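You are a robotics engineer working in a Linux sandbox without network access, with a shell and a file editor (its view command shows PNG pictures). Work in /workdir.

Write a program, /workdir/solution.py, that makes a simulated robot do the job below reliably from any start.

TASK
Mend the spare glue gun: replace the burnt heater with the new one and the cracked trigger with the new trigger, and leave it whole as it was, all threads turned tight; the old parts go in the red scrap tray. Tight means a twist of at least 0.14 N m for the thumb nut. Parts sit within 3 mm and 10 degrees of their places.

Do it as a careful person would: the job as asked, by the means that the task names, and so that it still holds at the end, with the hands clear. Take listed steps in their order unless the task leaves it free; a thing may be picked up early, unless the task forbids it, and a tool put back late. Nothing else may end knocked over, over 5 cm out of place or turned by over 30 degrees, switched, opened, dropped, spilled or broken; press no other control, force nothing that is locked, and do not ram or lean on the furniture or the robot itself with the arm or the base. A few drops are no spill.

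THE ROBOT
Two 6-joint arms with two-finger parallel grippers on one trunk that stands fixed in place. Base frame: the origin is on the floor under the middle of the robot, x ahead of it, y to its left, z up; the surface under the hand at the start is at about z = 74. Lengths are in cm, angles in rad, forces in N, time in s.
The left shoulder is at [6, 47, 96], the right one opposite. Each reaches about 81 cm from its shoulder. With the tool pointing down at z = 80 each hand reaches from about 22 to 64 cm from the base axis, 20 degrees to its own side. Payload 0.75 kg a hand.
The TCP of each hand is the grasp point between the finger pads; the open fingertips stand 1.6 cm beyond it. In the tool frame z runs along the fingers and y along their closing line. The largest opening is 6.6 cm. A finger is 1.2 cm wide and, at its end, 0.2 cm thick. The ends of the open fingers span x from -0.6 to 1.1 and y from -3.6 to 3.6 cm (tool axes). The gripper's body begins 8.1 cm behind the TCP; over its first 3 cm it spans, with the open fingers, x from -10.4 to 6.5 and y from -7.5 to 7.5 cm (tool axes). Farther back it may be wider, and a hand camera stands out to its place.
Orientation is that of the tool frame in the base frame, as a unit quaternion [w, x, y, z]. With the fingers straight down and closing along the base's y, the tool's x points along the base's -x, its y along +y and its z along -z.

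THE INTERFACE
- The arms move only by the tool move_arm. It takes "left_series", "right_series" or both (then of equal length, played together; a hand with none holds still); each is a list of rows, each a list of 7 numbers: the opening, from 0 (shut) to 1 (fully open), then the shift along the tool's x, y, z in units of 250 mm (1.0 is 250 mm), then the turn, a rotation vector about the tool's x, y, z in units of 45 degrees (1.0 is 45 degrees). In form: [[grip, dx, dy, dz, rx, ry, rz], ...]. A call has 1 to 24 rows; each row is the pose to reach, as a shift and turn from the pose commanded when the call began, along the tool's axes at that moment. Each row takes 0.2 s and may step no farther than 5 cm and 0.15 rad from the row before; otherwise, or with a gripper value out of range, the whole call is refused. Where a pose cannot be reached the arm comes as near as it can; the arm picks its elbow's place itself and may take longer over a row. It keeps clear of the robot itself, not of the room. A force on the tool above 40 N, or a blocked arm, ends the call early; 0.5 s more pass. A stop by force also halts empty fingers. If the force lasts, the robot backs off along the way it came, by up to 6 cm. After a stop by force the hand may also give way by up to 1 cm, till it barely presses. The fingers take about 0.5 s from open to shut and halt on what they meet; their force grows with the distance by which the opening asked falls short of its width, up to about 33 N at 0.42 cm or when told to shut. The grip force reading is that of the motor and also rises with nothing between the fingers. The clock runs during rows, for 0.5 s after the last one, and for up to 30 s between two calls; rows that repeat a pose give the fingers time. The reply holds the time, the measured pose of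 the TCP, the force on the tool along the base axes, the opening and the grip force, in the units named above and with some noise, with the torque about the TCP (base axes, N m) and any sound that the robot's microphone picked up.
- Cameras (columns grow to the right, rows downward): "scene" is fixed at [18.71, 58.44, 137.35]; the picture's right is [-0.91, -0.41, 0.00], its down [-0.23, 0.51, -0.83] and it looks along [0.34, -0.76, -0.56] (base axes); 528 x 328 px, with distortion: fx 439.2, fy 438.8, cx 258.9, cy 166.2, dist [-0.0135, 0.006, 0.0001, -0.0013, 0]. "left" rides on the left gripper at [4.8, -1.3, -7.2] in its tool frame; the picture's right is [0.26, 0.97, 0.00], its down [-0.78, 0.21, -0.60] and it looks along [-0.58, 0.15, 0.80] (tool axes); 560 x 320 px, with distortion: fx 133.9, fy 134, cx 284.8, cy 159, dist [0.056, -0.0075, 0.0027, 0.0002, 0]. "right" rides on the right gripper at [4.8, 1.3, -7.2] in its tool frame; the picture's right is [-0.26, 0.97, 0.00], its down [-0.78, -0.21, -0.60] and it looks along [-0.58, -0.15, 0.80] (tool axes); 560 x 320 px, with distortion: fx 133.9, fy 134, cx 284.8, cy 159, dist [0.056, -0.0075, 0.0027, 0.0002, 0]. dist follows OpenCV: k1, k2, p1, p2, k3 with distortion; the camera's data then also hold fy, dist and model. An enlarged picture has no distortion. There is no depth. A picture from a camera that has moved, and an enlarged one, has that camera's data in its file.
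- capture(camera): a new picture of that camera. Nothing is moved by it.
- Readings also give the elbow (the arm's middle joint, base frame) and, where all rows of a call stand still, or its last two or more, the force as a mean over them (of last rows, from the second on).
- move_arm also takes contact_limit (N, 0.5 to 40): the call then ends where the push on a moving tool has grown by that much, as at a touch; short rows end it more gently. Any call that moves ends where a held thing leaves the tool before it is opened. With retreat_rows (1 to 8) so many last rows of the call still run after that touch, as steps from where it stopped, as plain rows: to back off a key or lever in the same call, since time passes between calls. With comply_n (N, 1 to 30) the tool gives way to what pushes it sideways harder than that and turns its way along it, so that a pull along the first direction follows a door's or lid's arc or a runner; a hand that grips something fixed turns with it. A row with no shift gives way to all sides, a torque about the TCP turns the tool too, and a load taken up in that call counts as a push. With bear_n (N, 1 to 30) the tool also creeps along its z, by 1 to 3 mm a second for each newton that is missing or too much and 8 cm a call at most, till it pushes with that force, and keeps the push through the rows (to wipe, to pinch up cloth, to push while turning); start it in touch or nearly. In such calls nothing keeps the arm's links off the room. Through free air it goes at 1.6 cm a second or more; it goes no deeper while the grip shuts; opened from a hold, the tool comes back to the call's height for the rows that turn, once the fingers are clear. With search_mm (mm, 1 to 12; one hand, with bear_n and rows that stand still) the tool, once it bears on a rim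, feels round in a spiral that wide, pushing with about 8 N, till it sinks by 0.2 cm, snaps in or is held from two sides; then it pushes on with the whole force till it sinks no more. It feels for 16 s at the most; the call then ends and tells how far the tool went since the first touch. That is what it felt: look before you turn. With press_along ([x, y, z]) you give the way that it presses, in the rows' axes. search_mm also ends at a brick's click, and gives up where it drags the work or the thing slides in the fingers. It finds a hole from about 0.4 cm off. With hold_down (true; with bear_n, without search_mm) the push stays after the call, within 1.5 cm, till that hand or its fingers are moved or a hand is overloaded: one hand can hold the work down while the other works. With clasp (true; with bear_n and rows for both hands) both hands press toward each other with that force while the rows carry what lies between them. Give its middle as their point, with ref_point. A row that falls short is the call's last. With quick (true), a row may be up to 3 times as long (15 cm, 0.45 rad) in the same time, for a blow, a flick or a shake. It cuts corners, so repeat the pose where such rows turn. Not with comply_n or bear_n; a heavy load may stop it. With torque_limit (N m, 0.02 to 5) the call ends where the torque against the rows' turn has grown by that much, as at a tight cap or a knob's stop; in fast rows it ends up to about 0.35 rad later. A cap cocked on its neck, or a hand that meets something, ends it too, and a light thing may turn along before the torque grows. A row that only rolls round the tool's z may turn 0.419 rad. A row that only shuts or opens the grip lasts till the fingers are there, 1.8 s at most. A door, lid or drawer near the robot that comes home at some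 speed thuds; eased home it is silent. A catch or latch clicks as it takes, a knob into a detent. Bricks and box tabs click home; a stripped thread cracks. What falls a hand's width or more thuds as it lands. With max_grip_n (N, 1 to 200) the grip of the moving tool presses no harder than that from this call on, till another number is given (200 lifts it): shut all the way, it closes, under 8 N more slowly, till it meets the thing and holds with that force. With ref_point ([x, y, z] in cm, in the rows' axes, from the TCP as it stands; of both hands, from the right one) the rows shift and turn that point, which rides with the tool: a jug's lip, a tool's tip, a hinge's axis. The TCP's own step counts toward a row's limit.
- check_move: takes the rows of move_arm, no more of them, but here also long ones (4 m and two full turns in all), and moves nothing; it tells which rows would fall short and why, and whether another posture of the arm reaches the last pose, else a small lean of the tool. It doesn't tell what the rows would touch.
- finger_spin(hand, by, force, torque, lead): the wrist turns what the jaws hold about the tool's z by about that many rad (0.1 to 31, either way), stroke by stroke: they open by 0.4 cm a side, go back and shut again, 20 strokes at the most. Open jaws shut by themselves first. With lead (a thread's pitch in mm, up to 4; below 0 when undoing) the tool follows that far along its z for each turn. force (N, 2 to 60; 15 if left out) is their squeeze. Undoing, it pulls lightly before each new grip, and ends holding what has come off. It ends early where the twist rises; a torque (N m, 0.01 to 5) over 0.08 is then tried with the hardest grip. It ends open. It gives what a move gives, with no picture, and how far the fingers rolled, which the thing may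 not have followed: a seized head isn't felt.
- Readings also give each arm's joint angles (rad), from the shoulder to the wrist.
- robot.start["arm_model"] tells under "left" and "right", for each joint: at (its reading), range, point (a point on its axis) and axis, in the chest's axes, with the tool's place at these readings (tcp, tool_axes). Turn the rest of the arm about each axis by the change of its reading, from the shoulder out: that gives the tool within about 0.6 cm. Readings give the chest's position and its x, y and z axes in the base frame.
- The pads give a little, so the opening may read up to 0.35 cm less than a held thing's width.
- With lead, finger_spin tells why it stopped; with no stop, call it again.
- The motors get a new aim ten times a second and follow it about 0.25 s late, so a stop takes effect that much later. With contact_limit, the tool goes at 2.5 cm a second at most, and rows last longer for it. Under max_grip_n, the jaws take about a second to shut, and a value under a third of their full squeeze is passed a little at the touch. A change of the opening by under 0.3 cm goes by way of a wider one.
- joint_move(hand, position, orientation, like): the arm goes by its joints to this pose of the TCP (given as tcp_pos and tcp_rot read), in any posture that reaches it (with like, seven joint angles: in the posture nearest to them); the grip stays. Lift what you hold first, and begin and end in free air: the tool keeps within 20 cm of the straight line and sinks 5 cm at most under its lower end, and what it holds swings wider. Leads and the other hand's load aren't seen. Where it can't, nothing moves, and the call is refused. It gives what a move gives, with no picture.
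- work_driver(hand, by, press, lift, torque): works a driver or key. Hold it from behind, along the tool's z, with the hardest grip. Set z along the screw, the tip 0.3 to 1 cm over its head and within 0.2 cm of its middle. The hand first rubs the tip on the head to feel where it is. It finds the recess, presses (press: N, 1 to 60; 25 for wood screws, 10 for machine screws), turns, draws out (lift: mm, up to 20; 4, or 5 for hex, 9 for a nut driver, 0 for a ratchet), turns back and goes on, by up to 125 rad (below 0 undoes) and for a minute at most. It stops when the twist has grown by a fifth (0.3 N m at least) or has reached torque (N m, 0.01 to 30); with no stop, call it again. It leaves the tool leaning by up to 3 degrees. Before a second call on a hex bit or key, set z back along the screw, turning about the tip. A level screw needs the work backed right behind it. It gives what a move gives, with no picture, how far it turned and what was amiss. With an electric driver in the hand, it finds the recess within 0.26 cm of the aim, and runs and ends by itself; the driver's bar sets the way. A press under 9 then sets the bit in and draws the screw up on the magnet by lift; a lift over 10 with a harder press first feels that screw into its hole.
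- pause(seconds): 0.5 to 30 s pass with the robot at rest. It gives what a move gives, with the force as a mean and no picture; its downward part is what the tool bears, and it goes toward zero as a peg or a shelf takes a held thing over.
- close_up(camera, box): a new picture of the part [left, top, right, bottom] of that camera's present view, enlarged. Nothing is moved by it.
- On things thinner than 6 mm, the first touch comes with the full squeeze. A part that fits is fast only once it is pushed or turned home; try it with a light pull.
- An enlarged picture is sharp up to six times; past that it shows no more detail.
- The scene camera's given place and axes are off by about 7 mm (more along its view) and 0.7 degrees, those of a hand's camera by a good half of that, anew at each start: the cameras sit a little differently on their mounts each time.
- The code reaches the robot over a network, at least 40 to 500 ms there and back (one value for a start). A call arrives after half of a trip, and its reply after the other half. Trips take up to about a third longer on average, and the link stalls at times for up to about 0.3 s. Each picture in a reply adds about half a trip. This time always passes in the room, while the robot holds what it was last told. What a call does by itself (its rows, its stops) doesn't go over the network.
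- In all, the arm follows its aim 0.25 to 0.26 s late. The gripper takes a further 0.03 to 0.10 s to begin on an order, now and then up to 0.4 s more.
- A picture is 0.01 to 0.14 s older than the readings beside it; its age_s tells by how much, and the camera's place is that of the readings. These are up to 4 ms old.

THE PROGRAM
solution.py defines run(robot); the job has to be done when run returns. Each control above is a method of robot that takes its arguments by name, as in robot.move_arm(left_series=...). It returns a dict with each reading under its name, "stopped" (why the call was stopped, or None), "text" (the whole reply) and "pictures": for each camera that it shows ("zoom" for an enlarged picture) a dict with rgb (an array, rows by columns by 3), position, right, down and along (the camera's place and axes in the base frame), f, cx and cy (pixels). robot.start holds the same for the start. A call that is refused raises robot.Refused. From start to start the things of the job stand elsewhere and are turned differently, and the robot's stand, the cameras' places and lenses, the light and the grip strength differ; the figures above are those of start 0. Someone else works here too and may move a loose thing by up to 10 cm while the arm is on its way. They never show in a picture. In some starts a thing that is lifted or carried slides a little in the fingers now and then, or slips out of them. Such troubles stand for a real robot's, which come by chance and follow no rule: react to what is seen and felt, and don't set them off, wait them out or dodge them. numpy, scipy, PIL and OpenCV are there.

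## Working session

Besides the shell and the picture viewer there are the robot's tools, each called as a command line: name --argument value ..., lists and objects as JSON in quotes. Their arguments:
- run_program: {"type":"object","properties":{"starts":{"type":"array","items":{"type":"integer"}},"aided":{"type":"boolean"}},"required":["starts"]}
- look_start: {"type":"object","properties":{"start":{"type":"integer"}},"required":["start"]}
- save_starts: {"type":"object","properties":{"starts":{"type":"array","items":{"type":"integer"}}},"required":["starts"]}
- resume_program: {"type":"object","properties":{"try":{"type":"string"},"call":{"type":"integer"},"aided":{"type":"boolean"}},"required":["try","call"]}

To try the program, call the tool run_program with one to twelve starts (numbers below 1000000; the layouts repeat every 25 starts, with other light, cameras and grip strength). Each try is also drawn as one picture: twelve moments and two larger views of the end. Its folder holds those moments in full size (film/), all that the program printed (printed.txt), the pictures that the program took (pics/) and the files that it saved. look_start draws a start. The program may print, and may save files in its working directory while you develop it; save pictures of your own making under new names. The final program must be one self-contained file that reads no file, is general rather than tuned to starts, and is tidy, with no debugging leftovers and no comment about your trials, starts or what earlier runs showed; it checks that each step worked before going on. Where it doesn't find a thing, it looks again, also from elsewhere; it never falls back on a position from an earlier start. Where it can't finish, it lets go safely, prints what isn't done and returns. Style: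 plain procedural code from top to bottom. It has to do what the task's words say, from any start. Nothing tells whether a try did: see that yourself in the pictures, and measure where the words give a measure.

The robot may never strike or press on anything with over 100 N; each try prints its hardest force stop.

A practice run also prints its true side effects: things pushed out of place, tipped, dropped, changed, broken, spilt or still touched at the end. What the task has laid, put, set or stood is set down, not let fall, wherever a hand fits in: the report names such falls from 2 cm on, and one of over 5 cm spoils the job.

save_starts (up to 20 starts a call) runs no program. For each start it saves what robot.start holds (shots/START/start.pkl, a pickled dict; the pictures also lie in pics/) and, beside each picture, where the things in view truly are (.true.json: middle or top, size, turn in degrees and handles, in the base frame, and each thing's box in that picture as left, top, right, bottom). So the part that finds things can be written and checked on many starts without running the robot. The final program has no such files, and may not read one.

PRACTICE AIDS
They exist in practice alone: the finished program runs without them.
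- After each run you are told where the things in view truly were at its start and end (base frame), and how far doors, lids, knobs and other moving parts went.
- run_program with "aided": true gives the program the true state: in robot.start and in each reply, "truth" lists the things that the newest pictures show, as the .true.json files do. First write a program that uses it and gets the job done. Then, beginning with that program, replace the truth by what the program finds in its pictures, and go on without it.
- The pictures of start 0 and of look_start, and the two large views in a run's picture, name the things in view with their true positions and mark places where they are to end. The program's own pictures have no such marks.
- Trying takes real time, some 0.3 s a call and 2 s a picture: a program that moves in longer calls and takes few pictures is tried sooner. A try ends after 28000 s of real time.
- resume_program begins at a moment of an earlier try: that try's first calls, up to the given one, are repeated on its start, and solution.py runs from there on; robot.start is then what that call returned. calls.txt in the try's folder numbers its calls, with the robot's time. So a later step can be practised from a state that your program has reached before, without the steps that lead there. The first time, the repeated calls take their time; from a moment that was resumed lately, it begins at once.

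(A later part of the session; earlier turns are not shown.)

```bash
cd /workdir && cat src/c_shapes.py src/d_arm.py
```

```text
# ---------------------------------------------------------------- the things' shapes (cm)
# The gun's own axes: x toward its rear, y toward its top, z up from the board.

TIP = 1.6
PAD = 0.34
FINGER = loft(level([(-2.16, 0.55), (1.93, 0.55), (1.98, 2.51), (-2.16, 2.51)], -4.0), level(rect(-0.155, 0.835, 0, 0.18), TIP), skip=(0,))
FINGER_BULK = join(loft(level([(-2.26, 0.48), (2.02, 0.48), (2.07, 2.6), (-2.26, 2.6)], -4.0), level(rect(-0.21, 0.89, -0.05, 0.24), TIP + 0.05)),
                   moved(lathe([(0.85, 0.5), (0.85, 2.6)], 2.44, 4.75, n=12), pose(R=rot([-np.pi / 2, 0, 0]))))

OUTLINE = np.array([(-7.99, 4.06), (-5.96, 2.85), (-1.92, 2.85), (-0.94, 1.13), (2.1, 1.12), (3.64, -6.47), (4.46, -7.17), (7.44, -6.77),
                    (7.96, -5.85), (6.1, 2.8), (6.85, 2.85), (7.25, 3.55), (7.25, 6.3), (6.44, 7.08), (-5.96, 7.05), (-7.99, 5.83)])
STUDS = np.array([(0.75, 6.15), (5.45, -4.45)])
STUD = lathe([(0.25, 1.3), (0.25, 3.65), (0.17, 3.8)], n=16, skip=(0, 1))
BODY = join(prism(OUTLINE, 0, 0.3, skip=(1,)), wall(OUTLINE[:4], 0.31, 1.3), wall(np.vstack([(1.72, 1.13), OUTLINE[4:]]), 0.31, 1.3),
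            *[join(lathe([(0.5, 0.3), (0.5, 1.3)], *stud, n=16, skip=(0,)), moved(STUD, pose((*stud, 0)))) for stud in STUDS])
COVER = join(prism(OUTLINE, 0, 1.6, skip=(0,)), mark(rect(-5.8, -0.93, 4.04, 5.9), 1.61), *[mark(ring(0.32, *stud), 1.61) for stud in STUDS])
NUT = join(lathe([(1.0, 0), (1.0, 1.15)], n=32, skip=(0,)), mark(ring(0.25), 1.15))
GUN = join(BODY, moved(COVER, pose((0, 0, 1.3))), *[moved(NUT, pose((*stud, 2.92))) for stud in STUDS])
FEEDER = prism(rect(-1.31, 1.31, -0.91, 0.91), 0, 1.32, skip=(0,))
LINK = join(prism(np.vstack([arc(0.65, 1.6, 0, -125, 125, 17), arc(0.65, -1.6, 0, 55, 305, 17)]), 0, 0.7),
            mark(ring(0.29, 1.6), 0.7), mark(ring(0.29, -1.6), 0.7))
TRIGGER_PIN = (1.7, 0.3)
TRIGGER = join(prism(np.vstack([arc(0.85, 0, 0, 42, 338, 22), arc(0.45, *TRIGGER_PIN, -80, 100, 9)]), 0, 1.42), mark(ring(0.33), 1.42),
               prism([(0.74, -0.79), (-0.77, -0.77), (-1.28, -5.03), (-0.92, -5.36), (-0.06, -5.06)], 0, 1.42),
               lathe([(0.21, 1.42), (0.21, 1.75), (0.13, 2.0)], *TRIGGER_PIN, n=12, skip=(0, 1)))
HEATER_AXIS = pose((0, 0, 1), rot([0, np.pi / 2, 0]))
HEATER = join(prism(rect(-1.82, 1.82, -0.99, 0.99), 0.04, 1.96), moved(lathe([(0.7, 1.82), (0.7, 3.52)]), HEATER_AXIS),
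              moved(lathe([(0.15, -5.87), (0.5, -4.65), (0.5, -1.82)], skip=(1,)), HEATER_AXIS))
TRAY_RIM = np.vstack([(6.5, 0.02), arc(1, 5.5, 5.25, 0, 90, 4), arc(1, -5.5, 5.25, 90, 180, 4), arc(1, -5.5, -5.25, 180, 270, 4),
                      arc(1, 5.5, -5.25, 270, 360, 4), (6.5, 0)])
TRAY = join(wall(TRAY_RIM, 0.24, 2.5), bulk(prism(rect(-6, 6, -5.7, 5.7), 0, 0.4)))

# Flat room to put things down: its middle and half its size, in the gun's and in the tray's axes.
BOARD_ROOM = ((-0.8, -2.75, 0), (35.5, 14.5))
TRAY_ROOM = ((0, 0, 0.4), (5.4, 5.1))

# A kind of thing. colour and spot: what to look for, and where on it. turns, rolls: those about its z and x that leave it alike.
# grip: where the fingertips' middle goes, with the headings that the tool may take there and the width between the pads.
# entry: how far it has to be lifted to come clear of its seat in the gun.
KINDS = {
    "body": {"shape": BODY, "colour": "green", "spot": (1.7, 2.2, 2.9), "area": 100},
    "feeder": {"shape": FEEDER},
    "tray": {"shape": TRAY, "colour": "red", "spot": (0, 0, 1.5), "area": 160, "turns": (0, 180)},
    "cover": {"shape": COVER, "colour": "green", "spot": (1.7, 2.2, 1.6), "area": 90,
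              "grip": (4.4, -0.5, 0.7), "headings": (101.5, -78.5), "width": 4.3, "entry": 2.55},
    "nut": {"shape": NUT, "colour": "brass", "spot": (0, 0, 0.9), "area": 3.5, "turns": range(0, 360, 30), "rolls": (0, 180),
            "grip": (0, 0, 0.35), "headings": range(0, 360, 30), "width": 2.0, "entry": 0.45},
    "link": {"shape": LINK, "colour": "dark", "spot": (0, 0, 0.6), "area": 5, "turns": (0, 180), "rolls": (0, 180),
             "grip": (0, 0, 0.13), "headings": (0, 180), "width": 1.1, "entry": 0.55},
    "heater": {"shape": HEATER, "colour": "red", "spot": (2.7, 0, 1.2), "area": 2.4, "rolls": (0, 90, 180, 270),
               "grip": (-0.1, 0, 1.17), "headings": (0, 180), "width": 2.0, "entry": 1.0},
    "trigger": {"shape": TRIGGER, "colour": "orange", "spot": (0, -1.8, 1.1), "area": 10,
                "grip": (-0.25, -2.3, 0.5), "headings": (-99, 81), "width": 1.42, "entry": 1.5},
}

# Where the parts sit in the gun.
NUT_TIGHT, NUT_FREE = 2.92, 3.42
SEATS = {"cover": flat(z=1.3), "feeder": flat(4.25, 4.95, 0.33), "link": flat(3.2, 3.75, 1.82, 49), "heater": flat(-3.96, 4.95, 0.3),
         "trigger": flat(0.45, 2.25, 0.35, 0.5)}
# ---------------------------------------------------------------- arms

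JOINTS = [0, 1, 3, 4, 5, 6]
FULL_OPENING = 6.64
DOWN = np.diag([-1.0, 1.0, -1.0])
# Friction: by how much each joint's aim must lead it (rad) to turn it down and up its range, and the least turn worth asking for.
LEAD = np.array([[-0.0027, -0.042, -0.012, -0.003, -0.0055, -0.004], [0.0027, -0.0075, 0.001, 0.003, 0.002, 0.004]])
LEAST_TURN = np.array([0.0005, 0.001, 0.0025, 0.0015, 0.0015, 0.004])
# The upward force that a hand reads when it has come down on something.
TOUCH = 4.5


class Trouble(Exception):
    """A step that could not be done."""


class Setback(Exception):
    """A try that went wrong and may be repeated."""


def square(axes):
    u, _, v = np.linalg.svd(np.array(axes, float).T)
    return u @ v


def new_hand(robot, name):
    """All that is known of one hand. Its joints and its pose are the readings, corrected by what the pictures show."""
    model, chest = robot.start["arm_model"][name], pose(robot.start["chest position"], square(robot.start["chest axes"]))
    hand = {"robot": robot, "name": name, "side": 1 if name == "left" else -1, "drift": np.zeros(6), "grip": 1.0, "sent grip": 1.0,
            "zero": np.array(model["at"])[JOINTS], "range": np.array(model["range"])[JOINTS],
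            "axes": unit(np.array(model["axis"])[JOINTS]) @ chest[:3, :3].T, "points": apply(chest, np.array(model["point"])[JOINTS]),
            "home": chest @ pose(model["tcp"], square(model["tool_axes"])), "way": np.zeros(6),
            "offsets": np.zeros(6), "base": np.eye(4), "trued": False, "resting": False, "holds": None}
    note(hand, robot.start)
    hand["aim"] = hand["read"]
    hand["lens"] = robot.start["pictures"][name]
    hand["mount"] = inv(hand["read"]) @ pose(hand["lens"]["position"], square([hand["lens"][axis] for axis in ("right", "down", "along")]))
    return hand


def locate(hand, read):
    q = inverse(hand, hand["base"] @ read, hand["angles"])
    hand["read"], hand["joints"] = read, (hand["angles"] if q is None else q) + hand["offsets"]
    hand["at"] = forward(hand, hand["joints"])[0]


def note(hand, reply):
    name = hand["name"]
    w, x, y, z = reply[name + "_tcp_rot"]
    hand["angles"] = np.array(reply[name + "_joint angles"])[JOINTS]
    hand["opening"], hand["push"] = reply[name + "_opening"], reply[name + "_contact_force"][2]
    locate(hand, pose(reply[name + "_tcp_pos"], Rotation.from_quat([x, y, z, w]).as_matrix()))
    if reply["stopped"]:
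        hand["aim"] = hand["read"]
    thing = hand["holds"]
    if thing:
        thing["pose"] = hand["at"] @ thing["held"]
        if hand["opening"] < 0.55 * thing["width"] or "left the tool" in (reply["stopped"] or ""):
            hand["holds"], thing["lost"] = None, True
            raise Setback("the %s slipped out of the fingers" % thing["name"])
    return reply


def forward(hand, q):
    """The tool's pose at these joint angles, and its rates of change with them."""
    M, lines = hand["base"], []
    for axis, point, turn in zip(hand["axes"], hand["points"], q - hand["zero"]):
        lines.append((M[:3, :3] @ axis, M[:3, :3] @ point + M[:3, 3]))
        M = M @ about(point, rot(axis * turn))
    M = M @ hand["home"]
    axes, points = np.array(lines).transpose(1, 0, 2)
    return M, np.c_[np.cross(axes, M[:3, 3] - points), axes].T


def ways(turns, share=1.0):
    return np.sign(turns) * (np.abs(turns) > share * LEAST_TURN)


def lead(hand, way):
    return hand["drift"] + LEAD.mean(0) + way * (LEAD[1] - LEAD[0]) / 2


def aim_for(hand, q, way):
    """The pose to command so that the joints, turning these ways (-1, 0 or 1), come to rest at q."""
    return inv(hand["base"]) @ forward(hand, q - hand["offsets"] + lead(hand, way))[0]


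def inverse(hand, target, q):
    """The joint angles near q that reach a pose, or None."""
    for _ in range(25):
        M, J = forward(hand, q)
        miss = np.r_[target[:3, 3] - M[:3, 3], rotvec(target[:3, :3] @ M[:3, :3].T)]
        if np.abs(miss).max() < 1e-4:
            return q
        step = np.linalg.lstsq(J, miss, rcond=None)[0]
        q = q + step * min(1.0, 0.6 / np.abs(step).max())
        q[2] = max(q[2], 0.25)
    return None


def turn_between(a, b, axis):
    """The turn about an axis that takes a toward b."""
    across = axis[[1, 2, 0]] * a[[2, 0, 1]] - axis[[2, 0, 1]] * a[[1, 2, 0]]
    return np.arctan2(across @ b, a @ b - (a @ axis) * (b @ axis))


def posture(hand, target):
    """The usual joint angles (elbow up, forearm unrolled) for a pose, or None where it is out of reach."""
    axes, (shoulder, elbow, wrist) = hand["axes"], hand["points"][[1, 2, 4]]
    change = inv(hand["base"]) @ target @ inv(hand["home"])
    upper, fore, reach = elbow - shoulder, wrist - elbow, apply(change, wrist) - shoulder
    bend = (reach @ reach - upper @ upper - fore @ fore) / (2 * norm(upper) * norm(fore))
    if abs(bend) > 0.98:
        return None
    turns = np.zeros(6)
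    turns[0] = turn_between(upper + fore, reach, axes[0])
    bent = turn_between(upper, fore, axes[2])
    turns[2] = np.sign(bent) * np.arccos(bend) - bent
    swing, bending = rot(axes[0] * turns[0]), rot(axes[2] * turns[2])
    turns[1] = turn_between(upper + bending @ fore, swing.T @ reach, axes[1])
    rest = (swing @ rot(axes[1] * turns[1]) @ bending).T @ change[:3, :3]
    bent = turn_between(axes[3], axes[5], axes[4])
    turns[4] = np.sign(bent) * np.arccos(np.clip(axes[3] @ rest @ axes[5], -1, 1)) - bent
    bending = rot(axes[4] * turns[4])
    turns[3] = turn_between(bending @ axes[5], rest @ axes[5], axes[3])
    turns[5] = turn_between(axes[4], (rot(axes[3] * turns[3]) @ bending).T @ rest @ axes[4], axes[5])
    return (hand["zero"] + turns + np.pi) % (2 * np.pi) - np.pi


def margin(hand, target):
    """How far (rad) the joints are from the ends of their useful ranges at a pose; below 0 if out of reach."""
    q = posture(hand, target)
    if q is None:
        return -1.0
    (low, high), q = hand["range"].T, q - hand["offsets"]
    return min((high - q).min() - 0.05, (q - low).min() - 0.05, (q[2] - 0.45) / 2, (q[4] - 0.3) / 2, 1.3 - abs(q[3]))


def between(A, B, share):
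    return pose(A[:3, 3] + share * (B[:3, 3] - A[:3, 3]), A[:3, :3] @ rot(share * rotvec(inv(A) @ B)))


def play(hand, aims, **options):
    """Sends a list of aims, one a row. Returns the last reply."""
    last = hand["aim"]
    steps, hand["sent grip"] = [last] if hand["grip"] != hand["sent grip"] or not aims else [], hand["grip"]
    for aim in aims:
        D = inv(last) @ aim
        only_rolls = norm(D[:3, 3]) + norm(D[:2, 2]) < 1e-6
        count = int(max(norm(D[:3, 3]) / 4.8, norm(rotvec(D)) / (0.41 if only_rolls else 0.145))) + 1
        steps += [between(last, aim, (k + 1) / count) for k in range(count)]
        last = aim
    for first in range(0, len(steps), 24):
        shifts = [inv(hand["aim"]) @ aim for aim in steps[first:first + 24]]
        rows = [[float(v) for v in (hand["grip"], *D[:3, 3] / 25, *rotvec(D) / (np.pi / 4))] for D in shifts]
        hand["aim"] = steps[first:first + 24][-1]
        reply = note(hand, hand["robot"].move_arm(**{hand["name"] + "_series": rows}, **options))
        if reply["stopped"]:
            break
    return reply


def follow(hand, poses, bearing_down=False, **options):
    """Moves the tool through poses, each joint's aim leading it by its friction. Bearing down, the shoulder never lifts."""
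    path = [hand["joints"]]
    for M in poses:
        path.append(inverse(hand, M, path[-1]))
        if path[-1] is None:
            raise Setback("a place is out of the %s hand's reach" % hand["name"])
    aims = []
    for before, q in zip(path, path[1:]):
        way = ways(q - before, 1 / len(poses))
        way[1] = max(way[1], 0.5) if bearing_down else way[1]
        if not aims and way[1] != hand["way"][1]:
            aims.append(aim_for(hand, before, 0.8 * way))
        aims.append(aim_for(hand, q, way))
    reply = play(hand, aims + aims[-1:], **options)
    hand["way"] = way
    return reply


def move(hand, target, step=3.0, **options):
    """Moves the tool in a straight line to a pose."""
    D = inv(hand["at"]) @ target
    count = int(max(norm(D[:3, 3]) / step, norm(rotvec(D)) / 0.13)) + 1
    return follow(hand, [between(hand["at"], target, (k + 1) / count) for k in range(count)], **options)


def learn(hand, before, aimed):
    """Corrects the leads by those that the joints show after a move through free air."""
    shown, way = aimed - hand["joints"], ways(hand["joints"] - before, 1.5)
    expected = np.where(way != 0, lead(hand, way), np.clip(shown, lead(hand, -1), lead(hand, 1)))
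    hand["drift"] = np.clip(hand["drift"] + 0.5 * np.clip(shown - expected, -0.016, 0.016), -0.03, 0.03)


def aim_joints(hand, q, way, free):
    before, aimed, aim = hand["joints"], q + lead(hand, way), aim_for(hand, q, way)
    x, y, z, w = Rotation.from_matrix(aim[:3, :3]).as_quat()
    like = np.insert(aimed - hand["offsets"], 2, 0)
    hand["way"] = way
    try:
        reply = hand["robot"].joint_move(hand=hand["name"], position=aim[:3, 3].tolist(), orientation=[w, x, y, z], like=like.tolist())
    except hand["robot"].Refused:
        return play(hand, [aim, aim])
    hand["aim"] = aim
    note(hand, reply)
    if free and not reply["stopped"] and hand["push"] < TOUCH:
        learn(hand, before, aimed)
    return reply


def glide(hand, target, free=True, straight=False):
    """A short, exact move. A straight one first takes up the shoulder's friction; a free one teaches the leads."""
    goal = inverse(hand, target, hand["joints"])
    if goal is None:
        raise Setback("a place is out of the %s hand's reach" % hand["name"])
    way = ways(goal - hand["joints"])
    if straight and way[1] and way[1] != hand["way"][1]:
        aim_joints(hand, hand["joints"], 0.7 * way * (np.arange(6) == 1), False)
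    return aim_joints(hand, goal, way, free)


def miss_of(hand, target):
    """How far the fingertips are beside, and above, where they would be with the tool at a pose."""
    miss = apply(hand["at"], (0, 0, TIP)) - apply(target, (0, 0, TIP))
    return norm(miss[:2]), miss[2]


def settle(hand, target, beside, above, tries):
    """Glides until the readings show a pose within these limits. Returns whether they do."""
    for attempt in range(tries + 1):
        miss = miss_of(hand, target)
        if miss[0] < beside and abs(miss[1]) < above and norm(rotvec(inv(hand["at"]) @ target)) < 0.012 + 0.1 * beside:
            return True
        if attempt == tries or (attempt and hand["push"] > 2 * TOUCH):
            return False
        glide(hand, target)


def lowest(hand, M):
    """The height of the lowest point of the fingertips and of what they hold, with the tool at M."""
    tips = level(rect(-0.2, 0.9, -hand["opening"] / 2, hand["opening"] / 2), TIP)
    points = np.vstack([tips, apply(hand["holds"]["held"], hand["holds"]["dots"])]) if hand["holds"] else tips
    return apply(M, points)[:, 2].min()


def at_height(hand, M, height):
    """The pose M, raised if need be so that nothing of the hand or its load is below a height."""
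    return raised(M, max(0.0, height - lowest(hand, M)))


def travel(hand, target):
    """Goes to a pose through free air, the joints turning evenly and the lowest point rising or sinking evenly."""
    goal = posture(hand, target)
    goal = None if goal is None else inverse(hand, target, goal)
    if goal is None:
        raise Setback("a place is out of the %s hand's reach" % hand["name"])
    start, aims, hand["drift"] = hand["joints"].copy(), [], 0.5 * hand["drift"]
    heights = lowest(hand, hand["at"]), lowest(hand, target)
    roll = np.degrees(goal[5] - start[5] - goal[0] + start[0])
    if abs(roll) > 30 and abs(start[5] + np.radians(roll)) < 3.0 and tilt_of(hand["at"]) > (178 if hand["holds"] else 168):
        count = int(abs(roll) / 23) + 1
        aims = [hand["aim"] @ flat(yaw=roll * (k + 1) / count) for k in range(count)]
        start[5] += np.radians(roll)
    D = inv(forward(hand, start)[0]) @ target
    count = int(max(norm(D[:3, 3]) / 4.0, norm(rotvec(D)) / 0.125, abs(goal[5] - start[5]) / 0.3)) + 1
    before = start
    for share in np.arange(1, count + 1) / count:
        q = start + (goal - start) * share
        M = forward(hand, q)[0]
        levelled = inverse(hand, raised(M, heights[0] + share * (heights[1] - heights[0]) - lowest(hand, M)), q)
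        q = q if levelled is None else levelled
        way, before = ways(q - before, 1 / count), q
        aims.append(aim_for(hand, q, way))
    reply = play(hand, aims + aims[-1:])
    hand["way"] = way
    if reply["stopped"]:
        raise Setback("the %s hand was stopped on its way" % hand["name"])


def ask_opening(hand, width):
    """The fingers go to this opening before the next move."""
    hand["grip"] = float(np.clip(width / FULL_OPENING, 0, 1))


def set_opening(hand, width, **options):
    ask_opening(hand, width)
    return play(hand, [], **options)


def tool_down(yaw, lean=0.0, toward=0.0):
    """The tool's axes, pointing down with the camera on the side opposite to yaw, and leaning in a direction (degrees)."""
    a = np.radians(toward)
    return rot(np.radians(lean) * np.array([np.sin(a), -np.cos(a), 0])) @ rot([0, 0, np.radians(yaw)]) @ DOWN


def distance(hand, point):
    return norm(np.asarray(point)[:2] - hand["points"][1, :2])


def bearing(hand, point):
    d = np.asarray(point)[:2] - hand["points"][1, :2]
    return np.degrees(np.arctan2(d[1], d[0]))


# ---------------------------------------------------------------- hand cameras

def finger_triangles(opening):
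    return np.vstack([moved(FINGER_BULK, pose((0, s * opening / 2, 0), np.diag([1, s, 1.0])))["tris"] for s in (1, -1)])


def placed(hand, pic):
    """Adds to a picture of a hand camera where the tool, the camera and the fingers are."""
    pic["tool"], pic["pose"] = hand["at"], hand["at"] @ hand["mount"]
    pic["fingers"] = apply(inv(hand["mount"]), finger_triangles(hand["opening"]))
    return pic


def close_view(hand, points):
    """An enlarged picture that just holds these points."""
    height, width = hand["lens"]["rgb"].shape[:2]
    uv = pixels(hand["lens"], apply(inv(hand["at"] @ hand["mount"]), points))
    low, high = np.clip(uv.min(0), 0, (width, height)), np.clip(uv.max(0), 0, (width, height))
    half = np.array([width, height]) / 2 * np.clip(((high - low) / (width, height)).max(), 1 / 6, 0.7)
    middle = np.clip((low + high) / 2, half, (width, height) - half)
    box = [int(round(v)) for v in (*(middle - half), *(middle + half))]
    return placed(hand, hand["robot"].close_up(camera=hand["name"], box=box)["pictures"]["zoom"])


def around(point, radius):
    return np.asarray(point) + radius * np.vstack([np.eye(3), -np.eye(3)])


def find_mount(hand):
    """Finds where the camera truly sits, from the open fingers in its picture."""
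    pair = join(*[moved(FINGER, pose((0, s * hand["opening"] / 2, 0), np.diag([1, s, 1.0]))) for s in (1, -1)])
    pic = close_view(hand, apply(hand["at"], [(x, y, z) for x in (-1.5, 1.5) for y in (-4.6, 4.6) for z in (0, 2.4)]))
    pic["fingers"] = pic["fingers"][:0]
    tries = [fit([pic], pair, pic["tool"] @ pose((0, 0, z)), (0.6, 0.6, 0.6, 0.3, 0.3, 0.3), span=1.2, reach=16) for z in (-0.3, 0.4, 1.1)]
    tool, score = max(tries, key=lambda t: t[1])
    if score > 0.55:
        hand["mount"] = inv(tool) @ pic["pose"]
    return score > 0.55


def true_up(hand, views, guess):
    """Finds the joints' offsets and the camera's place from views (joint angles, pose in the camera's axes) of one level thing.

    Returns the thing's pose and how far the views still disagree (cm)."""
    def misses(x):
        thing, mount = inv(flat(*x[12:])), nudged(np.eye(4), x[6:12]) @ hand["mount"]
        gaps = [thing @ forward(hand, q + x[:6])[0] @ mount @ seen for q, seen in views]
        gaps = [np.r_[D[:3, 3] / 0.04, rotvec(D) / 0.003] for D in gaps]
        return np.r_[np.concatenate(gaps), x[:6] / [0.002, 0.05, 0.05, 0.05, 0.05, 0.05], x[6:12] / [0.05, 0.03, 0.15, 0.005, 0.005, 0.005]]

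    result = least_squares(misses, np.r_[np.zeros(12), guess[:3, 3], yaw_of(guess)], x_scale="jac", loss="soft_l1", f_scale=2.0)
    hand["offsets"] = hand["offsets"] + result.x[:6]
    hand["mount"] = nudged(np.eye(4), result.x[6:12]) @ hand["mount"]
    locate(hand, hand["read"])
    return flat(*result.x[12:]), 0.04 * np.sqrt(np.mean(result.fun[:6 * len(views)] ** 2))
```

```bash
cd /workdir && cat src/e_see.py src/h_job.py
```

```text
# ---------------------------------------------------------------- things and where they are

# Colours, as ranges of red, blue and light against the bench's beige (logarithms).
COLOURS = {"green": ((-9, -0.35), (-9, 9), (-1.3, 9)), "red": ((0.4, 9), (-0.3, 9), (-9, 9)), "orange": ((0.22, 0.9), (-9, -0.13), (-9, 9)),
           "brass": ((-0.15, 0.3), (-9, -0.2), (-9, 9)), "dark": ((-0.3, 0.35), (-0.2, 9), (-9, -0.5))}
SEEN = 0.45
ON_BENCH = (0.5, 0.5, 0.15, 0.3, 0.3, 5)
ANYHOW = (0.5, 0.5, 0.5, 10, 10, 10)


def new_thing(job, name, kind, on=None, seat=None, **more):
    """A thing of the job. One that is on another moves with it; one without a pose has not been found yet."""
    thing = {"turns": (0,), "rolls": (0,), **KINDS[kind], "name": name, "kind": kind, "on": on, "lost": on is None, **more}
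    thing["pose"] = None if on is None else on["pose"] @ (SEATS[kind] if seat is None else seat)
    thing["dots"] = dots_on(thing["shape"], 0.35)
    job["things"].append(thing)
    return thing


def middle_of(thing, M=None):
    return apply(thing["pose"] if M is None else M, (thing["dots"].min(0) + thing["dots"].max(0)) / 2)


def shift(job, thing, M):
    for other in job["things"]:
        if other["on"] is thing:
            other["pose"] = M @ inv(thing["pose"]) @ other["pose"]
    thing["pose"] = M


def known(job, *but):
    return [thing for thing in job["things"] if not thing["lost"] and not any(thing is other for other in but)]


def outside_of(job, thing):
    """The shape that a thing shows, and the things near it that may hide it. The gun's body shows together with its cover."""
    lids = [other for other in known(job) if other["on"] is thing and other["kind"] == "cover"]
    shape = join(thing["shape"], *[moved(lid["shape"], inv(thing["pose"]) @ lid["pose"]) for lid in lids])
    near = [other for other in known(job, thing, *lids) if thing["pose"] is not None and norm(middle_of(other) - middle_of(thing)) < 16]
    return shape, [(other["shape"], other["pose"]) for other in near]


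def refit(job, pics, thing, spread, span=0.0, turn=0.0, reach=9):
    """Corrects a thing's pose by the pictures, if they show it. Returns how well they do."""
    shape, others = outside_of(job, thing)
    M, score = fit(pics, shape, thing["pose"], spread, span, turn, others, reach)
    if score > SEEN:
        shift(job, thing, M)
    return score


def hues(pic):
    if "hues" not in pic:
        r, g, b = np.moveaxis(np.log(cv2.GaussianBlur(pic["rgb"].astype(np.float32), (0, 0), 1.0) + 4), 2, 0)
        values = np.dstack([r - g, b - g, g])
        beige = (g > np.percentile(g, 40)) & (r - g > -0.1) & (r - g < 0.45) & (b - g < 0)
        pic["hues"] = values - np.median(values[beige] if beige.any() else values[0], axis=0)
    return pic["hues"]


def coloured(pic, colour):
    """Which pixels have a colour, the fingers aside."""
    low, high = np.array(COLOURS[colour]).T
    mask = ((hues(pic) > low) & (hues(pic) < high)).all(2).astype(np.uint8)
    for corners in np.clip(pixels(pic, pic["fingers"]), -4000, 4000).astype(np.int32):
        cv2.fillConvexPoly(mask, corners, 0)
    return cv2.morphologyEx(mask, cv2.MORPH_OPEN, np.ones((3, 3), np.uint8))


def on_plane(pic, uv, height):
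    rays = np.c_[(uv - (pic["cx"], pic["cy"])) / pic["f"], np.ones(len(uv))] @ pic["pose"][:3, :3].T
    return pic["pose"][:3, 3] + rays * (height - pic["pose"][2, 3]) / np.minimum(rays[:, 2:], -0.2)


def patches(job, pic, thing):
    """The middles of the patches of a thing's colour and size in a picture, likeliest first."""
    if not thing["colour"]:
        return []
    labels, found = cv2.connectedComponents(coloured(pic, thing["colour"]))[1], []
    for label in np.flatnonzero(np.bincount(labels.ravel())[1:] > 30) + 1:
        points = on_plane(pic, np.argwhere(labels == label)[:, ::-1], job["floor"] + thing["spot"][2])
        depth = apply(inv(pic["pose"]), points)[:, 2]
        areas = depth ** 3 / pic["f"] ** 2 / (pic["pose"][2, 3] - points[:, 2])
        size = np.log(areas.sum() / thing["area"])
        if -1.0 < size < 1.0:
            found.append((abs(size), np.average(points, 0, areas)))
    return [point for _, point in sorted(found, key=lambda patch: patch[0])[:3]]


def in_view(pic, thing, M):
    """The share of a thing that lies in the picture and not behind the fingers."""
    points = apply(inv(pic["pose"]) @ M, thing["dots"][::len(thing["dots"]) // 100 + 1])
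    return (in_picture(pic, pixels(pic, points)) & ~hidden(points, pic["fingers"])).mean()


def search(job, pic, thing, points, slopes=(np.zeros(3),)):
    """The pose that suits a picture best, with the thing's spot near one of the points, turned anyhow and sloping in one of these ways."""
    shape = GUN if thing["kind"] == "body" else thing["shape"]
    blockers, tries = blockers_in(pic, []), []
    span = 2.0 if thing["area"] > 50 else 1.2
    for point in points:
        for slope in slopes:
            for yaw in range(0, 360 // len(thing["turns"]), 24):
                M = flat(*point, yaw) @ pose(R=rot(np.radians(slope))) @ pose(-np.array(thing["spot"]))
                tries.append(rough_fit(pic, shape, M, span, 12, blockers, 70))
    spread = ANYHOW if len(slopes) > 1 else (0.5, 0.5, 0.8, 2, 2, 5)
    tries = [fit([pic], shape, M, spread, reach=14) for M, _ in sorted(tries, key=lambda t: -t[1])[:2 + len(slopes)]]
    return max([(M, score * in_view(pic, thing, M) ** 0.5) for M, score in tries], key=lambda t: t[1], default=(None, 0.0))


# ---------------------------------------------------------------- looking with the hands

CARRY = 4.6
LOOKOUTS = [(42, -4), (38, -26), (54, -24), (54, -4), (30, -8), (44, -42), (36, 14), (52, 16), (62, -38), (28, -38), (40, 32)]
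SLOPES = [np.zeros(3)] + [25 * heading(a) for a in (0, 90, 180, 270)]
ON_EDGE = [np.array([0, 90, 0]), np.array([0, -90, 0]), np.array([90, 0, 0])]


def rise(hand, job, height=CARRY + 0.6):
    """Lifts the hand, with its load, straight up to a height over the board."""
    lift = job["floor"] + height - lowest(hand, hand["at"])
    if lift > 3:
        move(hand, raised(hand["at"], lift))
    elif lift > 0.25:
        glide(hand, raised(hand["at"], lift), straight=True)


def rest(hand, job):
    """Takes a hand out of the way, to its own side."""
    if not hand["resting"]:
        rise(hand, job, 9)
        travel(hand, pose((36, 42 * hand["side"], job["floor"] + 25), tool_down(0)))
        hand["resting"] = True


def take_turn(hand, job):
    """Makes room for one hand to work. At its first turn it learns where it truly is."""
    for other in job["hands"]:
        if other is not hand:
            rest(other, job)
    hand["resting"] = False
    if not hand["trued"] and not job["gun"]["lost"]:
        study_gun(hand, job)


def hand_for(job, point):
    """The hand to look at a place with: one that is at work, if it gets near."""
    return min(job["hands"], key=lambda hand: max(distance(hand, point), 62) + 3 * hand["resting"] + 4 * (not hand["trued"]) + 0.1 * hand["side"])


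def view_from_above(hand, job, point, height, radius, turn=0.0):
    """Takes the open hand over a place and returns a picture of it."""
    way, far = bearing(hand, point), distance(hand, point)
    tool = pose((*(np.asarray(point)[:2] + heading(way)[:2] * min(1.8, 63 - far)), job["floor"] + height),
                tool_down(way + turn, np.clip(2 * (far - 53), 0, 22), way))
    for _ in range(15):
        if margin(hand, tool) < 0:
            tool = pose(-heading(way)) @ tool
    ask_opening(hand, FULL_OPENING)
    rise(hand, job)
    travel(hand, tool)
    return close_view(hand, level(ring(radius, *point[:2], n=8), job["floor"] + 1))


def study_gun(hand, job):
    """Looks at the gun from several sides and corrects the hand's readings by what it sees."""
    gun, views = job["gun"], []
    G, shape = gun["pose"], outside_of(job, gun)[0]
    way = bearing(hand, G[:3, 3])
    middle = G[:3, 3] + heading(way) * min(0, 55 - distance(hand, G[:3, 3]))
    ask_opening(hand, FULL_OPENING)
    for out, up, yaw, lean in ((0, 14, 0, 0), (0, 14, 120, 0), (4, 10, 50, 20), (4, 10, -50, 20), (0, 14, -120, 0), (0, 9, 0, 0)):
        target = pose(middle + out * heading(way) + (0, 0, up), tool_down(way + yaw, lean, way))
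        if margin(hand, target) < 0:
            continue
        travel(hand, target)
        if not views and not find_mount(hand):
            continue
        pic = close_view(hand, apply(G, level(OUTLINE, 2)))
        seen = fit([pic], shape, G, (1, 1, 1, 3, 3, 3), 2.0 if views else 3.5, 6, reach=14)[0]
        seen, score = fit([pic], shape, seen, (1, 1, 1, 3, 3, 3), 0.4, 1)
        if score > 0.55:
            G = seen
            views.append((hand["joints"], inv(pic["pose"]) @ seen))
    if len(views) < 3:
        raise Setback("the %s camera doesn't show the gun well" % hand["name"])
    G, spread = true_up(hand, views, G)
    print("   trued", ps(G), round(spread, 3), len(views))  # DEV
    if any(other["trued"] for other in job["hands"]):
        hand["base"] = gun["pose"] @ inv(G)
        locate(hand, hand["read"])
    else:
        shift(job, gun, G)
        job["floor"] = G[2, 3]
    hand["trued"] = True


def taken(job, thing, point):
    """Whether a small thing that is known lies at a point."""
    return any(other["kind"] in ("nut", "heater") and norm((apply(other["pose"], other["dots"]) - point)[:, :2], axis=1).min() < 0.4
               for other in known(job, thing) if other["on"] is None)


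def inspect(job, thing, point):
    """Looks for a thing near a point, closely and from two sides. Returns whether it is there."""
    hand = hand_for(job, point)
    take_turn(hand, job)
    big = thing["area"] > 50
    height, radius = (15, 11) if big else (8.5, 6.5)
    first = view_from_above(hand, job, point, height, radius, -30)
    points = [p for p in patches(job, first, thing) if norm((p - point)[:2]) < radius and not taken(job, thing, p)]
    if not thing["colour"]:
        points = [point + (x, y, 0) for x in (-2.4, 0, 2.4) for y in (-2.4, 0, 2.4)]
    M, score = search(job, first, thing, points)
    if score < 0.62 and not big:
        M, score = max((M, score), search(job, first, thing, points, SLOPES + ON_EDGE), key=lambda t: t[1])
    if score < 0.35:
        return False
    shape = GUN if thing["kind"] == "body" else thing["shape"]
    second = view_from_above(hand, job, middle_of(thing, M), height, radius, 30)
    if hand["trued"]:
        M, score = fit([second, first], shape, M, ANYHOW, reach=14)
    else:
        M, score = fit([second], shape, M, ANYHOW, 2.0, 5, reach=14)
    print("   inspect", thing["name"], ps(M), round(tilt_of(M)), round(score, 2))  # DEV
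    if score < 0.5:
        return False
    M = min([M @ about(middle_of(thing, np.eye(4)), rot([np.radians(roll), 0, 0])) for roll in thing["rolls"]], key=tilt_of)
    if tilt_of(M) < 5:
        M = about(middle_of(thing, M), flat(yaw=yaw_of(M))[:3, :3] @ M[:3, :3].T) @ M
    if thing["pose"] is None:
        thing["pose"] = M
    shift(job, thing, M)
    thing["lost"], thing["on"] = False, None
    return True


def find(job, thing):
    """Finds a thing: first where it was last, then from above that place and from the other lookouts."""
    places = [np.array([x, y, job["floor"]]) for x, y in LOOKOUTS]
    if thing["pose"] is not None:
        last = np.r_[apply(thing["pose"], thing["spot"])[:2], job["floor"] + thing["spot"][2]]
        if inspect(job, thing, last):
            return
        places = [last] + sorted(places, key=lambda place: norm(place - last))
        job["overviews"].clear()
    for place in places:
        key = tuple(place[:2])
        if key not in job["overviews"]:
            hand = hand_for(job, place)
            take_turn(hand, job)
            job["overviews"][key] = view_from_above(hand, job, place, 18, 14)
        pic = job["overviews"][key]
        for point in patches(job, pic, thing):
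            if not taken(job, thing, point) and search(job, pic, thing, [point])[1] > 0.3 and inspect(job, thing, point):
                return
    raise Trouble("the %s isn't to be seen" % thing["name"])
# ---------------------------------------------------------------- the job

def seats_for(job, thing, seat):
    return [(0, job["gun"], seat @ flat(yaw=turn)) for turn in thing["turns"]]


def park(job, thing):
    near = apply(job["gun"]["pose"], (-4, -12, 0) if thing["kind"] == "cover" else (10, 2, 0))
    bring(job, thing, lambda: on_board(job, thing, near))


def scrap(job, thing, tray):
    def places():
        if tray["lost"]:
            find(job, tray)
        inside = free_places(job, thing, tray, TRAY_ROOM, 0.7, thing["pose"][:3, 3], 0.7)
        return sorted([(cost * 0.2 - 0.6 * norm(middle_of(thing, seat)[:2]), anchor, seat) for cost, anchor, seat in inside], key=lambda place: place[0])

    bring(job, thing, places)


def link_seat(job, trigger, feeder):
    """The link's pose in the gun, with its eyes on the pins of the trigger and the feeder as they stand."""
    a, b = apply(inv(job["gun"]["pose"]), [apply(trigger["pose"], (*TRIGGER_PIN, 1.8)), apply(feeder["pose"], (0, 0, 1.8))])
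    return flat(*(a + b)[:2] / 2, SEATS["link"][2, 3], np.degrees(np.arctan2(*(b - a)[1::-1])))
```

```bash
cd /workdir && cat src/f_carry.py
```

```text
# ---------------------------------------------------------------- planning a carry

LEANS = (0, 8, -8, 15, -15, 21, -21, 26, -26, 31, -31)
SPARE = 1.3
TRIES = 4


def grips_on(thing):
    """The poses that the tool may take on a thing, in the thing's axes, each with what speaks against it."""
    grips = []
    for number, yaw in enumerate(thing["headings"]):
        for lean in LEANS:
            tips = np.add(thing["grip"], (0, 0, 0.4 * abs(np.sin(np.radians(lean)))))
            grips.append((pose(tips, tool_down(yaw, lean, yaw)) @ pose((-PAD, 0, -TIP)), 1.5 * number if thing["kind"] == "trigger" else 0))
    return grips


def obstacles(job, *but):
    return np.vstack([apply(thing["pose"], thing["dots"]) for thing in known(job, *but)] + job["blocked"])


def clearance(job, tool, width, opening, dots):
    """How far the fingers, between two openings, and the gripper's body stay from the dots and the bench."""
    x, y, z = apply(inv(tool), dots).T
    up, y = np.clip(TIP - z, 0, 5.6), np.abs(y)
    fingers = np.max([z - TIP, -0.16 - 0.36 * up - x, x - 0.84 - 0.2 * up, width / 2 - y, y - opening / 2 - 0.18 - 0.42 * up], 0)
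    body = np.max([z + 8.1, -10.4 - x, x - 6.5, y - 7.5], 0)
    camera = np.max([z + 6.8, 2.5 - x, x - 7.2, y - 3.5], 0)
    corners = apply(tool, [(-10.4, 0, -8.1), (6.5, 7.5, -8.1), (6.5, -7.5, -8.1), (7.2, 0, -6.8)])
    return min(fingers.min(), body.min() - 0.4, camera.min() - 0.4, corners[:, 2].min() - job["floor"] - 0.6)


def strain(hand, job, tool, width, dots, care=1.0):
    """What speaks against a hand's gripping at this pose; None if it can't. care: how much room it is to leave."""
    lean = 180 - tilt_of(tool)
    room = min(margin(hand, tool), margin(hand, raised(tool, 4.5))) if lean < 40 else -1
    if room < 0.04 * (care - 1):
        return None
    gap = clearance(job, tool, width, width + SPARE, dots)
    if gap < 0.2 * care - 0.12:
        return None
    behind = apply(inv(job["gun"]["pose"]) @ tool, level(rect(-10.4, 7.2, -7.5, 7.5), -8.1))
    over_leaflet = np.maximum(behind[:, 1] - 0.7 * behind[:, 2] - 16, 0) * (np.abs(behind[:, 0]) < 30)
    stretched = max(1.05 - posture(hand, tool)[2] + hand["offsets"][2], 0)
    return (lean / 22) ** 2 + 5 * stretched ** 2 + 8 * max(0.08 - room, 0) + 2 * max(0.25 - gap, 0) + 2 * over_leaflet.max()


def holds_at(job, thing, M, choices, dots):
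    """Those of the choices (cost, hand, grip) that work with the thing at pose M, cheapest first."""
    found = [(strain(hand, job, M @ grip, thing["width"], dots), cost, hand, grip) for cost, hand, grip in choices]
    return sorted([(more + cost, hand, grip) for more, cost, hand, grip in found if more is not None], key=lambda hold: hold[0])


def free_places(job, thing, anchor, room, gap, near, step=2.0):
    """Places (cost, anchor, pose in its axes) within a room where the thing would lie a gap clear of all else, nearest first."""
    (x, y, z), half = room
    others = apply(inv(anchor["pose"]), obstacles(job, thing, *([anchor] if anchor["kind"] == "tray" else [])))
    tree, dots = cKDTree(others[:, :2]), thing["dots"][np.unique(np.round(thing["dots"][:, :2] / 0.8), axis=0, return_index=True)[1]]
    middle = np.r_[middle_of(thing, np.eye(4))[:2], 0]
    spots = np.array([(x + a * step, y + b * step, z) for a in range(-int(half[0] / step), int(half[0] / step) + 1)
                      for b in range(-int(half[1] / step), int(half[1] / step) + 1)])
    places = []
    for yaw in range(0, 360, 30):
        turned = flat(yaw=yaw) @ pose(-middle)
        points = spots[:, None] + apply(turned, dots)
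        fits = (np.abs(points[..., :2] - (x, y)) < half).all((1, 2)) & (apply(anchor["pose"], points)[..., 0].min(1) > 24)
        gaps = tree.query(points[fits][..., :2], distance_upper_bound=gap + 1.5)[0].min(1, initial=gap + 1.5)
        places += [(0.1 * norm(apply(anchor["pose"], spot)[:2] - near[:2]) + 0.5 * (gap + 1.5 - g), anchor, pose(spot) @ turned)
                   for spot, g in zip(spots[fits], gaps) if g > gap]
    return sorted(places, key=lambda place: place[0])


def on_board(job, thing, near):
    return free_places(job, thing, job["gun"], BOARD_ROOM, 2.2, near)


def best_place(job, thing, holds, places, dots, onward=None):
    """The cheapest (cost, hand, grip, place) among the holds and the places, or None. onward: choices of which one has to work there too."""
    best = None
    for place in places:
        M = place[1]["pose"] @ place[2]
        useful = [hold for hold in holds if distance(hold[1], M[:3, 3]) < 75 and (best is None or hold[0] + place[0] < best[0])]
        if best is not None and holds[0][0] + place[0] >= best[0] - 0.3:
            break
        there = holds_at(job, thing, M, useful[:10], dots)
        next_holds = [(0,)] if onward is None or not there else holds_at(job, thing, M, onward[:10], dots)
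        if there and next_holds:
            cost = there[0][0] + place[0] + next_holds[0][0] - (onward[0][0] if onward else 0)
            if best is None or cost < best[0]:
                best = (cost, *there[0][1:], place)
    return best


def plan(job, thing, places):
    """The hand, the grip and the place for the thing's next carry, and whether that is one of the places or a stop on the way."""
    dots = obstacles(job, thing)
    choices = [(cost + 1.5 * hand["resting"] + 1.5 * (not hand["trued"]), hand, grip) for hand in job["hands"] for grip, cost in grips_on(thing)]
    holder = [hand for hand in job["hands"] if hand["holds"] is thing]
    holds = [(0, holder[0], inv(thing["held"]))] if holder else holds_at(job, thing, thing["pose"], choices, dots)
    if not holds:
        raise Trouble("no hand gets a grip on the %s" % thing["name"])
    best = best_place(job, thing, holds, places, dots) or best_place(job, thing, holds[10:], places[:60], dots)
    if best:
        return (*best[1:], True)
    for _, anchor, seat in places[::len(places) // 40 + 1]:
        onward = holds_at(job, thing, anchor["pose"] @ seat, choices, dots)
        near = (thing["pose"][:3, 3] + (anchor["pose"] @ seat)[:3, 3]) / 2
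        best = onward and best_place(job, thing, holds, on_board(job, thing, near), dots, onward)
        if best:
            return (*best[1:], False)
    raise Trouble("the hands can't take the %s to its place" % thing["name"])


# ---------------------------------------------------------------- picking up and putting down

IN_PLACE = (0.3, 0.3, 0.05, 0.1, 0.1, 0.5)
IN_SEAT = (0.15, 0.15, 0.015, 0.2, 0.2, 3)
LYING = (0.5, 0.5, 0.05, 0.3, 0.3, 5)
NUDGES = [(0, 0), (0, 0), (0.1, 0), (-0.1, 0), (0, 0.1), (0, -0.1), (0.2, 0), (-0.2, 0)]


def view_of(hand, *items):
    """A close picture of things (thing, pose), large ones only as far as they lie near the fingertips."""
    tips = apply(hand["at"], (0, 0, TIP))
    points = np.vstack([apply(M, thing["dots"][::5]) for thing, M in items])
    return close_view(hand, np.vstack([points[norm((points - tips)[:, :2], axis=1) < 8], around(tips - (0, 0, 1), 2.5)]))


def see_gun(job, pic):
    """Corrects the gun's pose. Returns whether it was seen."""
    score = refit(job, [pic], job["gun"], IN_PLACE, 0.4, 1)
    print("   gun", ps(job["gun"]["pose"]), round(score, 2))  # DEV
    return score > SEEN or refit(job, [pic], job["gun"], IN_PLACE, 2.0, 8) > SEEN


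def see_thing(hand, job, thing):
    """Corrects the pose of a thing that lies under the hand. Returns whether it was seen there."""
    gun = job["gun"]
    pic = view_of(hand, (thing, thing["pose"]), *[(gun, gun["pose"])] * (thing["on"] is gun))
    if thing["on"] is gun and not see_gun(job, pic):
        return False
    shape, others = outside_of(job, thing)
    if thing["on"] is gun:
        M, score = fit([pic], shape, thing["pose"], IN_SEAT, others=others)
    else:
        M, score = fit([pic], shape, thing["pose"], LYING, 0.8, 6, others)
    loose, loose_score = fit([pic], shape, M, ANYHOW, others=others, reach=16)
    print("   see", thing["name"], ps(inv(gun["pose"]) @ M), round(score, 2), "loose", ps(inv(gun["pose"]) @ loose), round(loose_score, 2))  # DEV
    if loose_score > score + 0.12:
        M, score = loose, loose_score
    if score > SEEN:
        shift(job, thing, M)
    return score > SEEN


def see_load(hand, job, pic):
    """Corrects where the held thing sits in the fingers."""
    thing = hand["holds"]
    shape, others = outside_of(job, thing)
    guess = pic["tool"] @ thing["held"]
    M, score = fit([pic], shape, guess, (0.15, 0.15, 0.02, 0.4, 0.4, 2), others=others)
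    tries = [fit([pic], shape, guess, (0.5, 0.5, 0.3, 6, 6, 6), others=others, reach=20)]
    if max(score, tries[0][1]) < 0.9 * thing["best score"]:
        for turn in (-25, -12, 0, 12, 25):
            swung = pic["tool"] @ about((PAD, 0, TIP - 0.4), rot([0, np.radians(turn), 0])) @ thing["held"]
            tries.append(fit([pic], shape, swung, (0.5, 0.5, 0.5, 8, 8, 8), 1.0, 4, others, 20))
    loose = max(tries, key=lambda t: t[1])
    print("   load", ps(inv(guess) @ M), round(score, 2), "loose", ps(inv(guess) @ loose[0]), round(loose[1], 2))  # DEV
    if loose[1] > score + 0.1:
        M, score = loose
    if score < SEEN:
        raise Setback("the %s doesn't show in the fingers" % thing["name"])
    thing["held"], thing["pose"], thing["best score"] = inv(pic["tool"]) @ M, M, score


def take_hold(hand, thing):
    """Notes that the shut fingers have a thing between them."""
    if not thing["width"] - 0.5 < hand["opening"] < thing["width"] + 0.3:
        raise Setback("the fingers didn't close on the %s" % thing["name"])
    thing["held"], thing["best score"] = inv(hand["at"]) @ thing["pose"], 0.6
    hand["holds"], thing["on"] = thing, None


def lift_out(hand, entry):
    """Lifts the load straight up and gently, till it is clear of its seat."""
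    start = hand["at"]
    for height in np.arange(0.4, entry + 1.6, 0.5):
        glide(hand, raised(start, height), free=False, straight=True)
        if hand["at"][2, 3] > start[2, 3] + entry + 0.2:
            return
    raise Setback("the %s sticks in its seat" % hand["holds"]["name"])


def pick(hand, job, thing, grip):
    top = apply(thing["pose"], thing["dots"])[:, 2].max()
    entry = thing["entry"] if thing["on"] is job["gun"] else 0
    ask_opening(hand, thing["width"] + SPARE)
    rise(hand, job)
    travel(hand, at_height(hand, thing["pose"] @ grip, job["floor"] + CARRY + 0.4))
    glide(hand, at_height(hand, thing["pose"] @ grip, top + 1.2))
    if not see_thing(hand, job, thing):
        thing["lost"] = True
        raise Setback("the %s isn't where it was" % thing["name"])
    tool = thing["pose"] @ grip
    settle(hand, at_height(hand, tool, top + 0.5), 0.15, 0.35, 3)
    glide(hand, raised(tool, 0.15), straight=True)
    if not settle(hand, tool, 0.1, 0.13, 5) and not settle(hand, tool, 0.25, 0.25, 2):
        raise Setback("the fingers don't get round the %s" % thing["name"])
    miss = (hand["at"] - tool)[:3, 3]  # DEV
    set_opening(hand, 0, max_grip_n=job["squeeze"])
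    print("   gripped", thing["name"], hand["opening"], miss.round(2), (hand["at"] - tool)[:3, 3].round(2), hand["joints"].round(2))  # DEV
    if abs(miss_of(hand, tool)[1]) > 0.45:
        raise Setback("the fingers closed too high or too low on the %s" % thing["name"])
    thing["pose"] = pose(-(inv(hand["at"]) @ tool)[1, 3] * hand["at"][:3, 1]) @ thing["pose"]
    take_hold(hand, thing)
    if entry:
        lift_out(hand, entry)
    rise(hand, job, CARRY)


def lower(hand, goal, height):
    """Lowers the load from a height over its goal till it bears on something. Returns how far above the goal that is."""
    trace = [(hand["at"] - raised(goal, height))[:3, 3].round(2)]  # DEV
    while height > -0.9:
        height -= 0.4
        glide(hand, raised(goal, height), free=False, straight=True)
        trace.append(((hand["at"] - goal)[:3, 3].round(2).tolist(), hand["push"]))  # DEV
        if miss_of(hand, goal)[1] > height + 0.15 and hand["push"] > TOUCH:
            break
    print("   lower", *trace)  # DEV
    return miss_of(hand, goal)[1]


def let_go(hand, job, place):
    """Opens the fingers, lifts them clear and looks whether the thing lies at its place."""
    thing, (_, anchor, seat) = hand["holds"], place
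    hand["holds"], thing["pose"] = None, anchor["pose"] @ seat
    thing["on"] = anchor if seat[2, 3] > 0.1 else None
    set_opening(hand, thing["width"] + SPARE)
    glide(hand, at_height(hand, hand["at"], apply(thing["pose"], thing["dots"])[:, 2].max() + 1.2), straight=True)
    if not see_thing(hand, job, thing):
        thing["lost"] = True
        raise Setback("the %s doesn't lie where it was put" % thing["name"])


def tool_for(hand, job, place):
    """The tool's pose with which the held thing is at a place."""
    thing = hand["holds"]
    tool = place[1]["pose"] @ place[2] @ inv(thing["held"])
    if strain(hand, job, tool, thing["width"], obstacles(job, thing), 0.0) is None:
        raise Setback("the %s has shifted in the fingers" % thing["name"])
    return tool


def set_down(hand, job, thing, place):
    """Sets the held thing down on the board or in the tray."""
    _, anchor, seat = place
    travel(hand, at_height(hand, tool_for(hand, job, place), job["floor"] + CARRY))
    see_load(hand, job, view_of(hand, (thing, thing["pose"])))
    if anchor["kind"] == "tray":
        if refit(job, [close_view(hand, apply(anchor["pose"], anchor["dots"][::20]))], anchor, LYING, 1.0, 4) < SEEN:
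            anchor["lost"] = True
            raise Setback("the tray isn't where it was")
    goal = tool_for(hand, job, place)
    for height in (2.2, 0.6):
        glide(hand, raised(goal, height), straight=True)
        if hand["push"] > TOUCH:
            break
    if lower(hand, goal, height) > 0.5:
        job["blocked"].append(apply(anchor["pose"] @ seat, thing["dots"]))
        raise Setback("something lies where the %s was to go" % thing["name"])
    let_go(hand, job, place)


def aside(hand, job, tool):
    """A pose near the given one from which the camera sees past the load to the most of the gun."""
    gun, thing = job["gun"], hand["holds"]

    def sight(M):
        pic = {**hand["lens"], "f": 400.0, "fy": 400.0, "cx": 1000, "cy": 1000, "rgb": np.zeros((2000, 2000, 1), np.uint8), "dist": np.zeros(5)}
        V = inv(M @ hand["mount"])
        blockers = [apply(V @ M, finger_triangles(hand["opening"])), apply(V @ M @ thing["held"], thing["shape"]["tris"])]
        return len(edge_samples(pic, gun["shape"], V @ gun["pose"], blockers)[0]) * (margin(hand, M) > 0)

    return max([pose(6 * heading(way)) @ tool for way in range(0, 360, 45)], key=sight)


def fit_in(hand, job, thing, place):
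    """Lowers the held thing into its seat in the gun; where it lands on the rim, looks again and tries a little to the side."""
    gun, entry = job["gun"], thing["entry"]
    above = at_height(hand, raised(tool_for(hand, job, place), entry + 0.6), job["floor"] + CARRY)
    travel(hand, aside(hand, job, above) if thing["kind"] == "cover" else above)
    for attempt, nudge in enumerate([None] + NUDGES):
        if attempt:
            settle(hand, raised(tool_for(hand, job, place), entry + 0.5), 0.15, 0.25, 2)
        pic = view_of(hand, (thing, thing["pose"]), (gun, gun["pose"]))
        see_load(hand, job, pic)
        if not (attempt and thing["kind"] == "cover") and not see_gun(job, pic):
            raise Setback("the gun doesn't show under the %s" % thing["name"])
        if not attempt:
            glide(hand, at_height(hand, raised(tool_for(hand, job, place), entry + 0.6), job["floor"] + CARRY - 0.2))
            continue
        goal = tool_for(hand, job, place)
        goal = pose(goal[:3, :2] @ nudge * (1, 1, 0)) @ goal
        settle(hand, raised(goal, entry + 0.25), 0.05, 0.2, 6)
        if lower(hand, goal, entry + 0.25) < 0.25:
            return let_go(hand, job, place)
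        lift_out(hand, goal[2, 3] + entry - hand["at"][2, 3])
    raise Setback("the %s doesn't go into its seat" % thing["name"])


def sits_at(thing, place):
    """Whether a thing lies as it would at a place, give or take the play of its seat."""
    D = inv(place[1]["pose"] @ place[2]) @ thing["pose"]
    return norm(D[:2, 3]) < 0.22 and abs(D[2, 3]) < 0.2 and tilt_of(D) < 5 and (abs(yaw_of(D)) < 6 or thing["kind"] == "nut")


def bring(job, thing, places):
    """Takes a thing to one of the places that places() lists, by way of a stop on the board if need be."""
    for _ in range(TRIES):
        hand = None
        try:
            if thing["lost"]:
                find(job, thing)
            hand, grip, place, arrives = plan(job, thing, places())
            print("  plan", thing["name"], hand["name"], ps(thing["pose"] @ grip), ps(place[1]["pose"] @ place[2]), arrives, job_clock(job))  # DEV
            take_turn(hand, job)
            if hand["holds"] is None:
                pick(hand, job, thing, grip)
            rise(hand, job, CARRY)
            snug = place[1] is job["gun"] and place[2][2, 3] > 0.1
            (fit_in if snug else set_down)(hand, job, thing, place)
            if snug and not sits_at(thing, place):
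                raise Setback("the %s doesn't sit right" % thing["name"])
            if arrives:
                return
        except Setback as setback:
            print("Again:", setback)
            if hand and hand["holds"] is None:
                set_opening(hand, thing["width"] + SPARE)
    raise Trouble("the %s didn't get to its place" % thing["name"])
```

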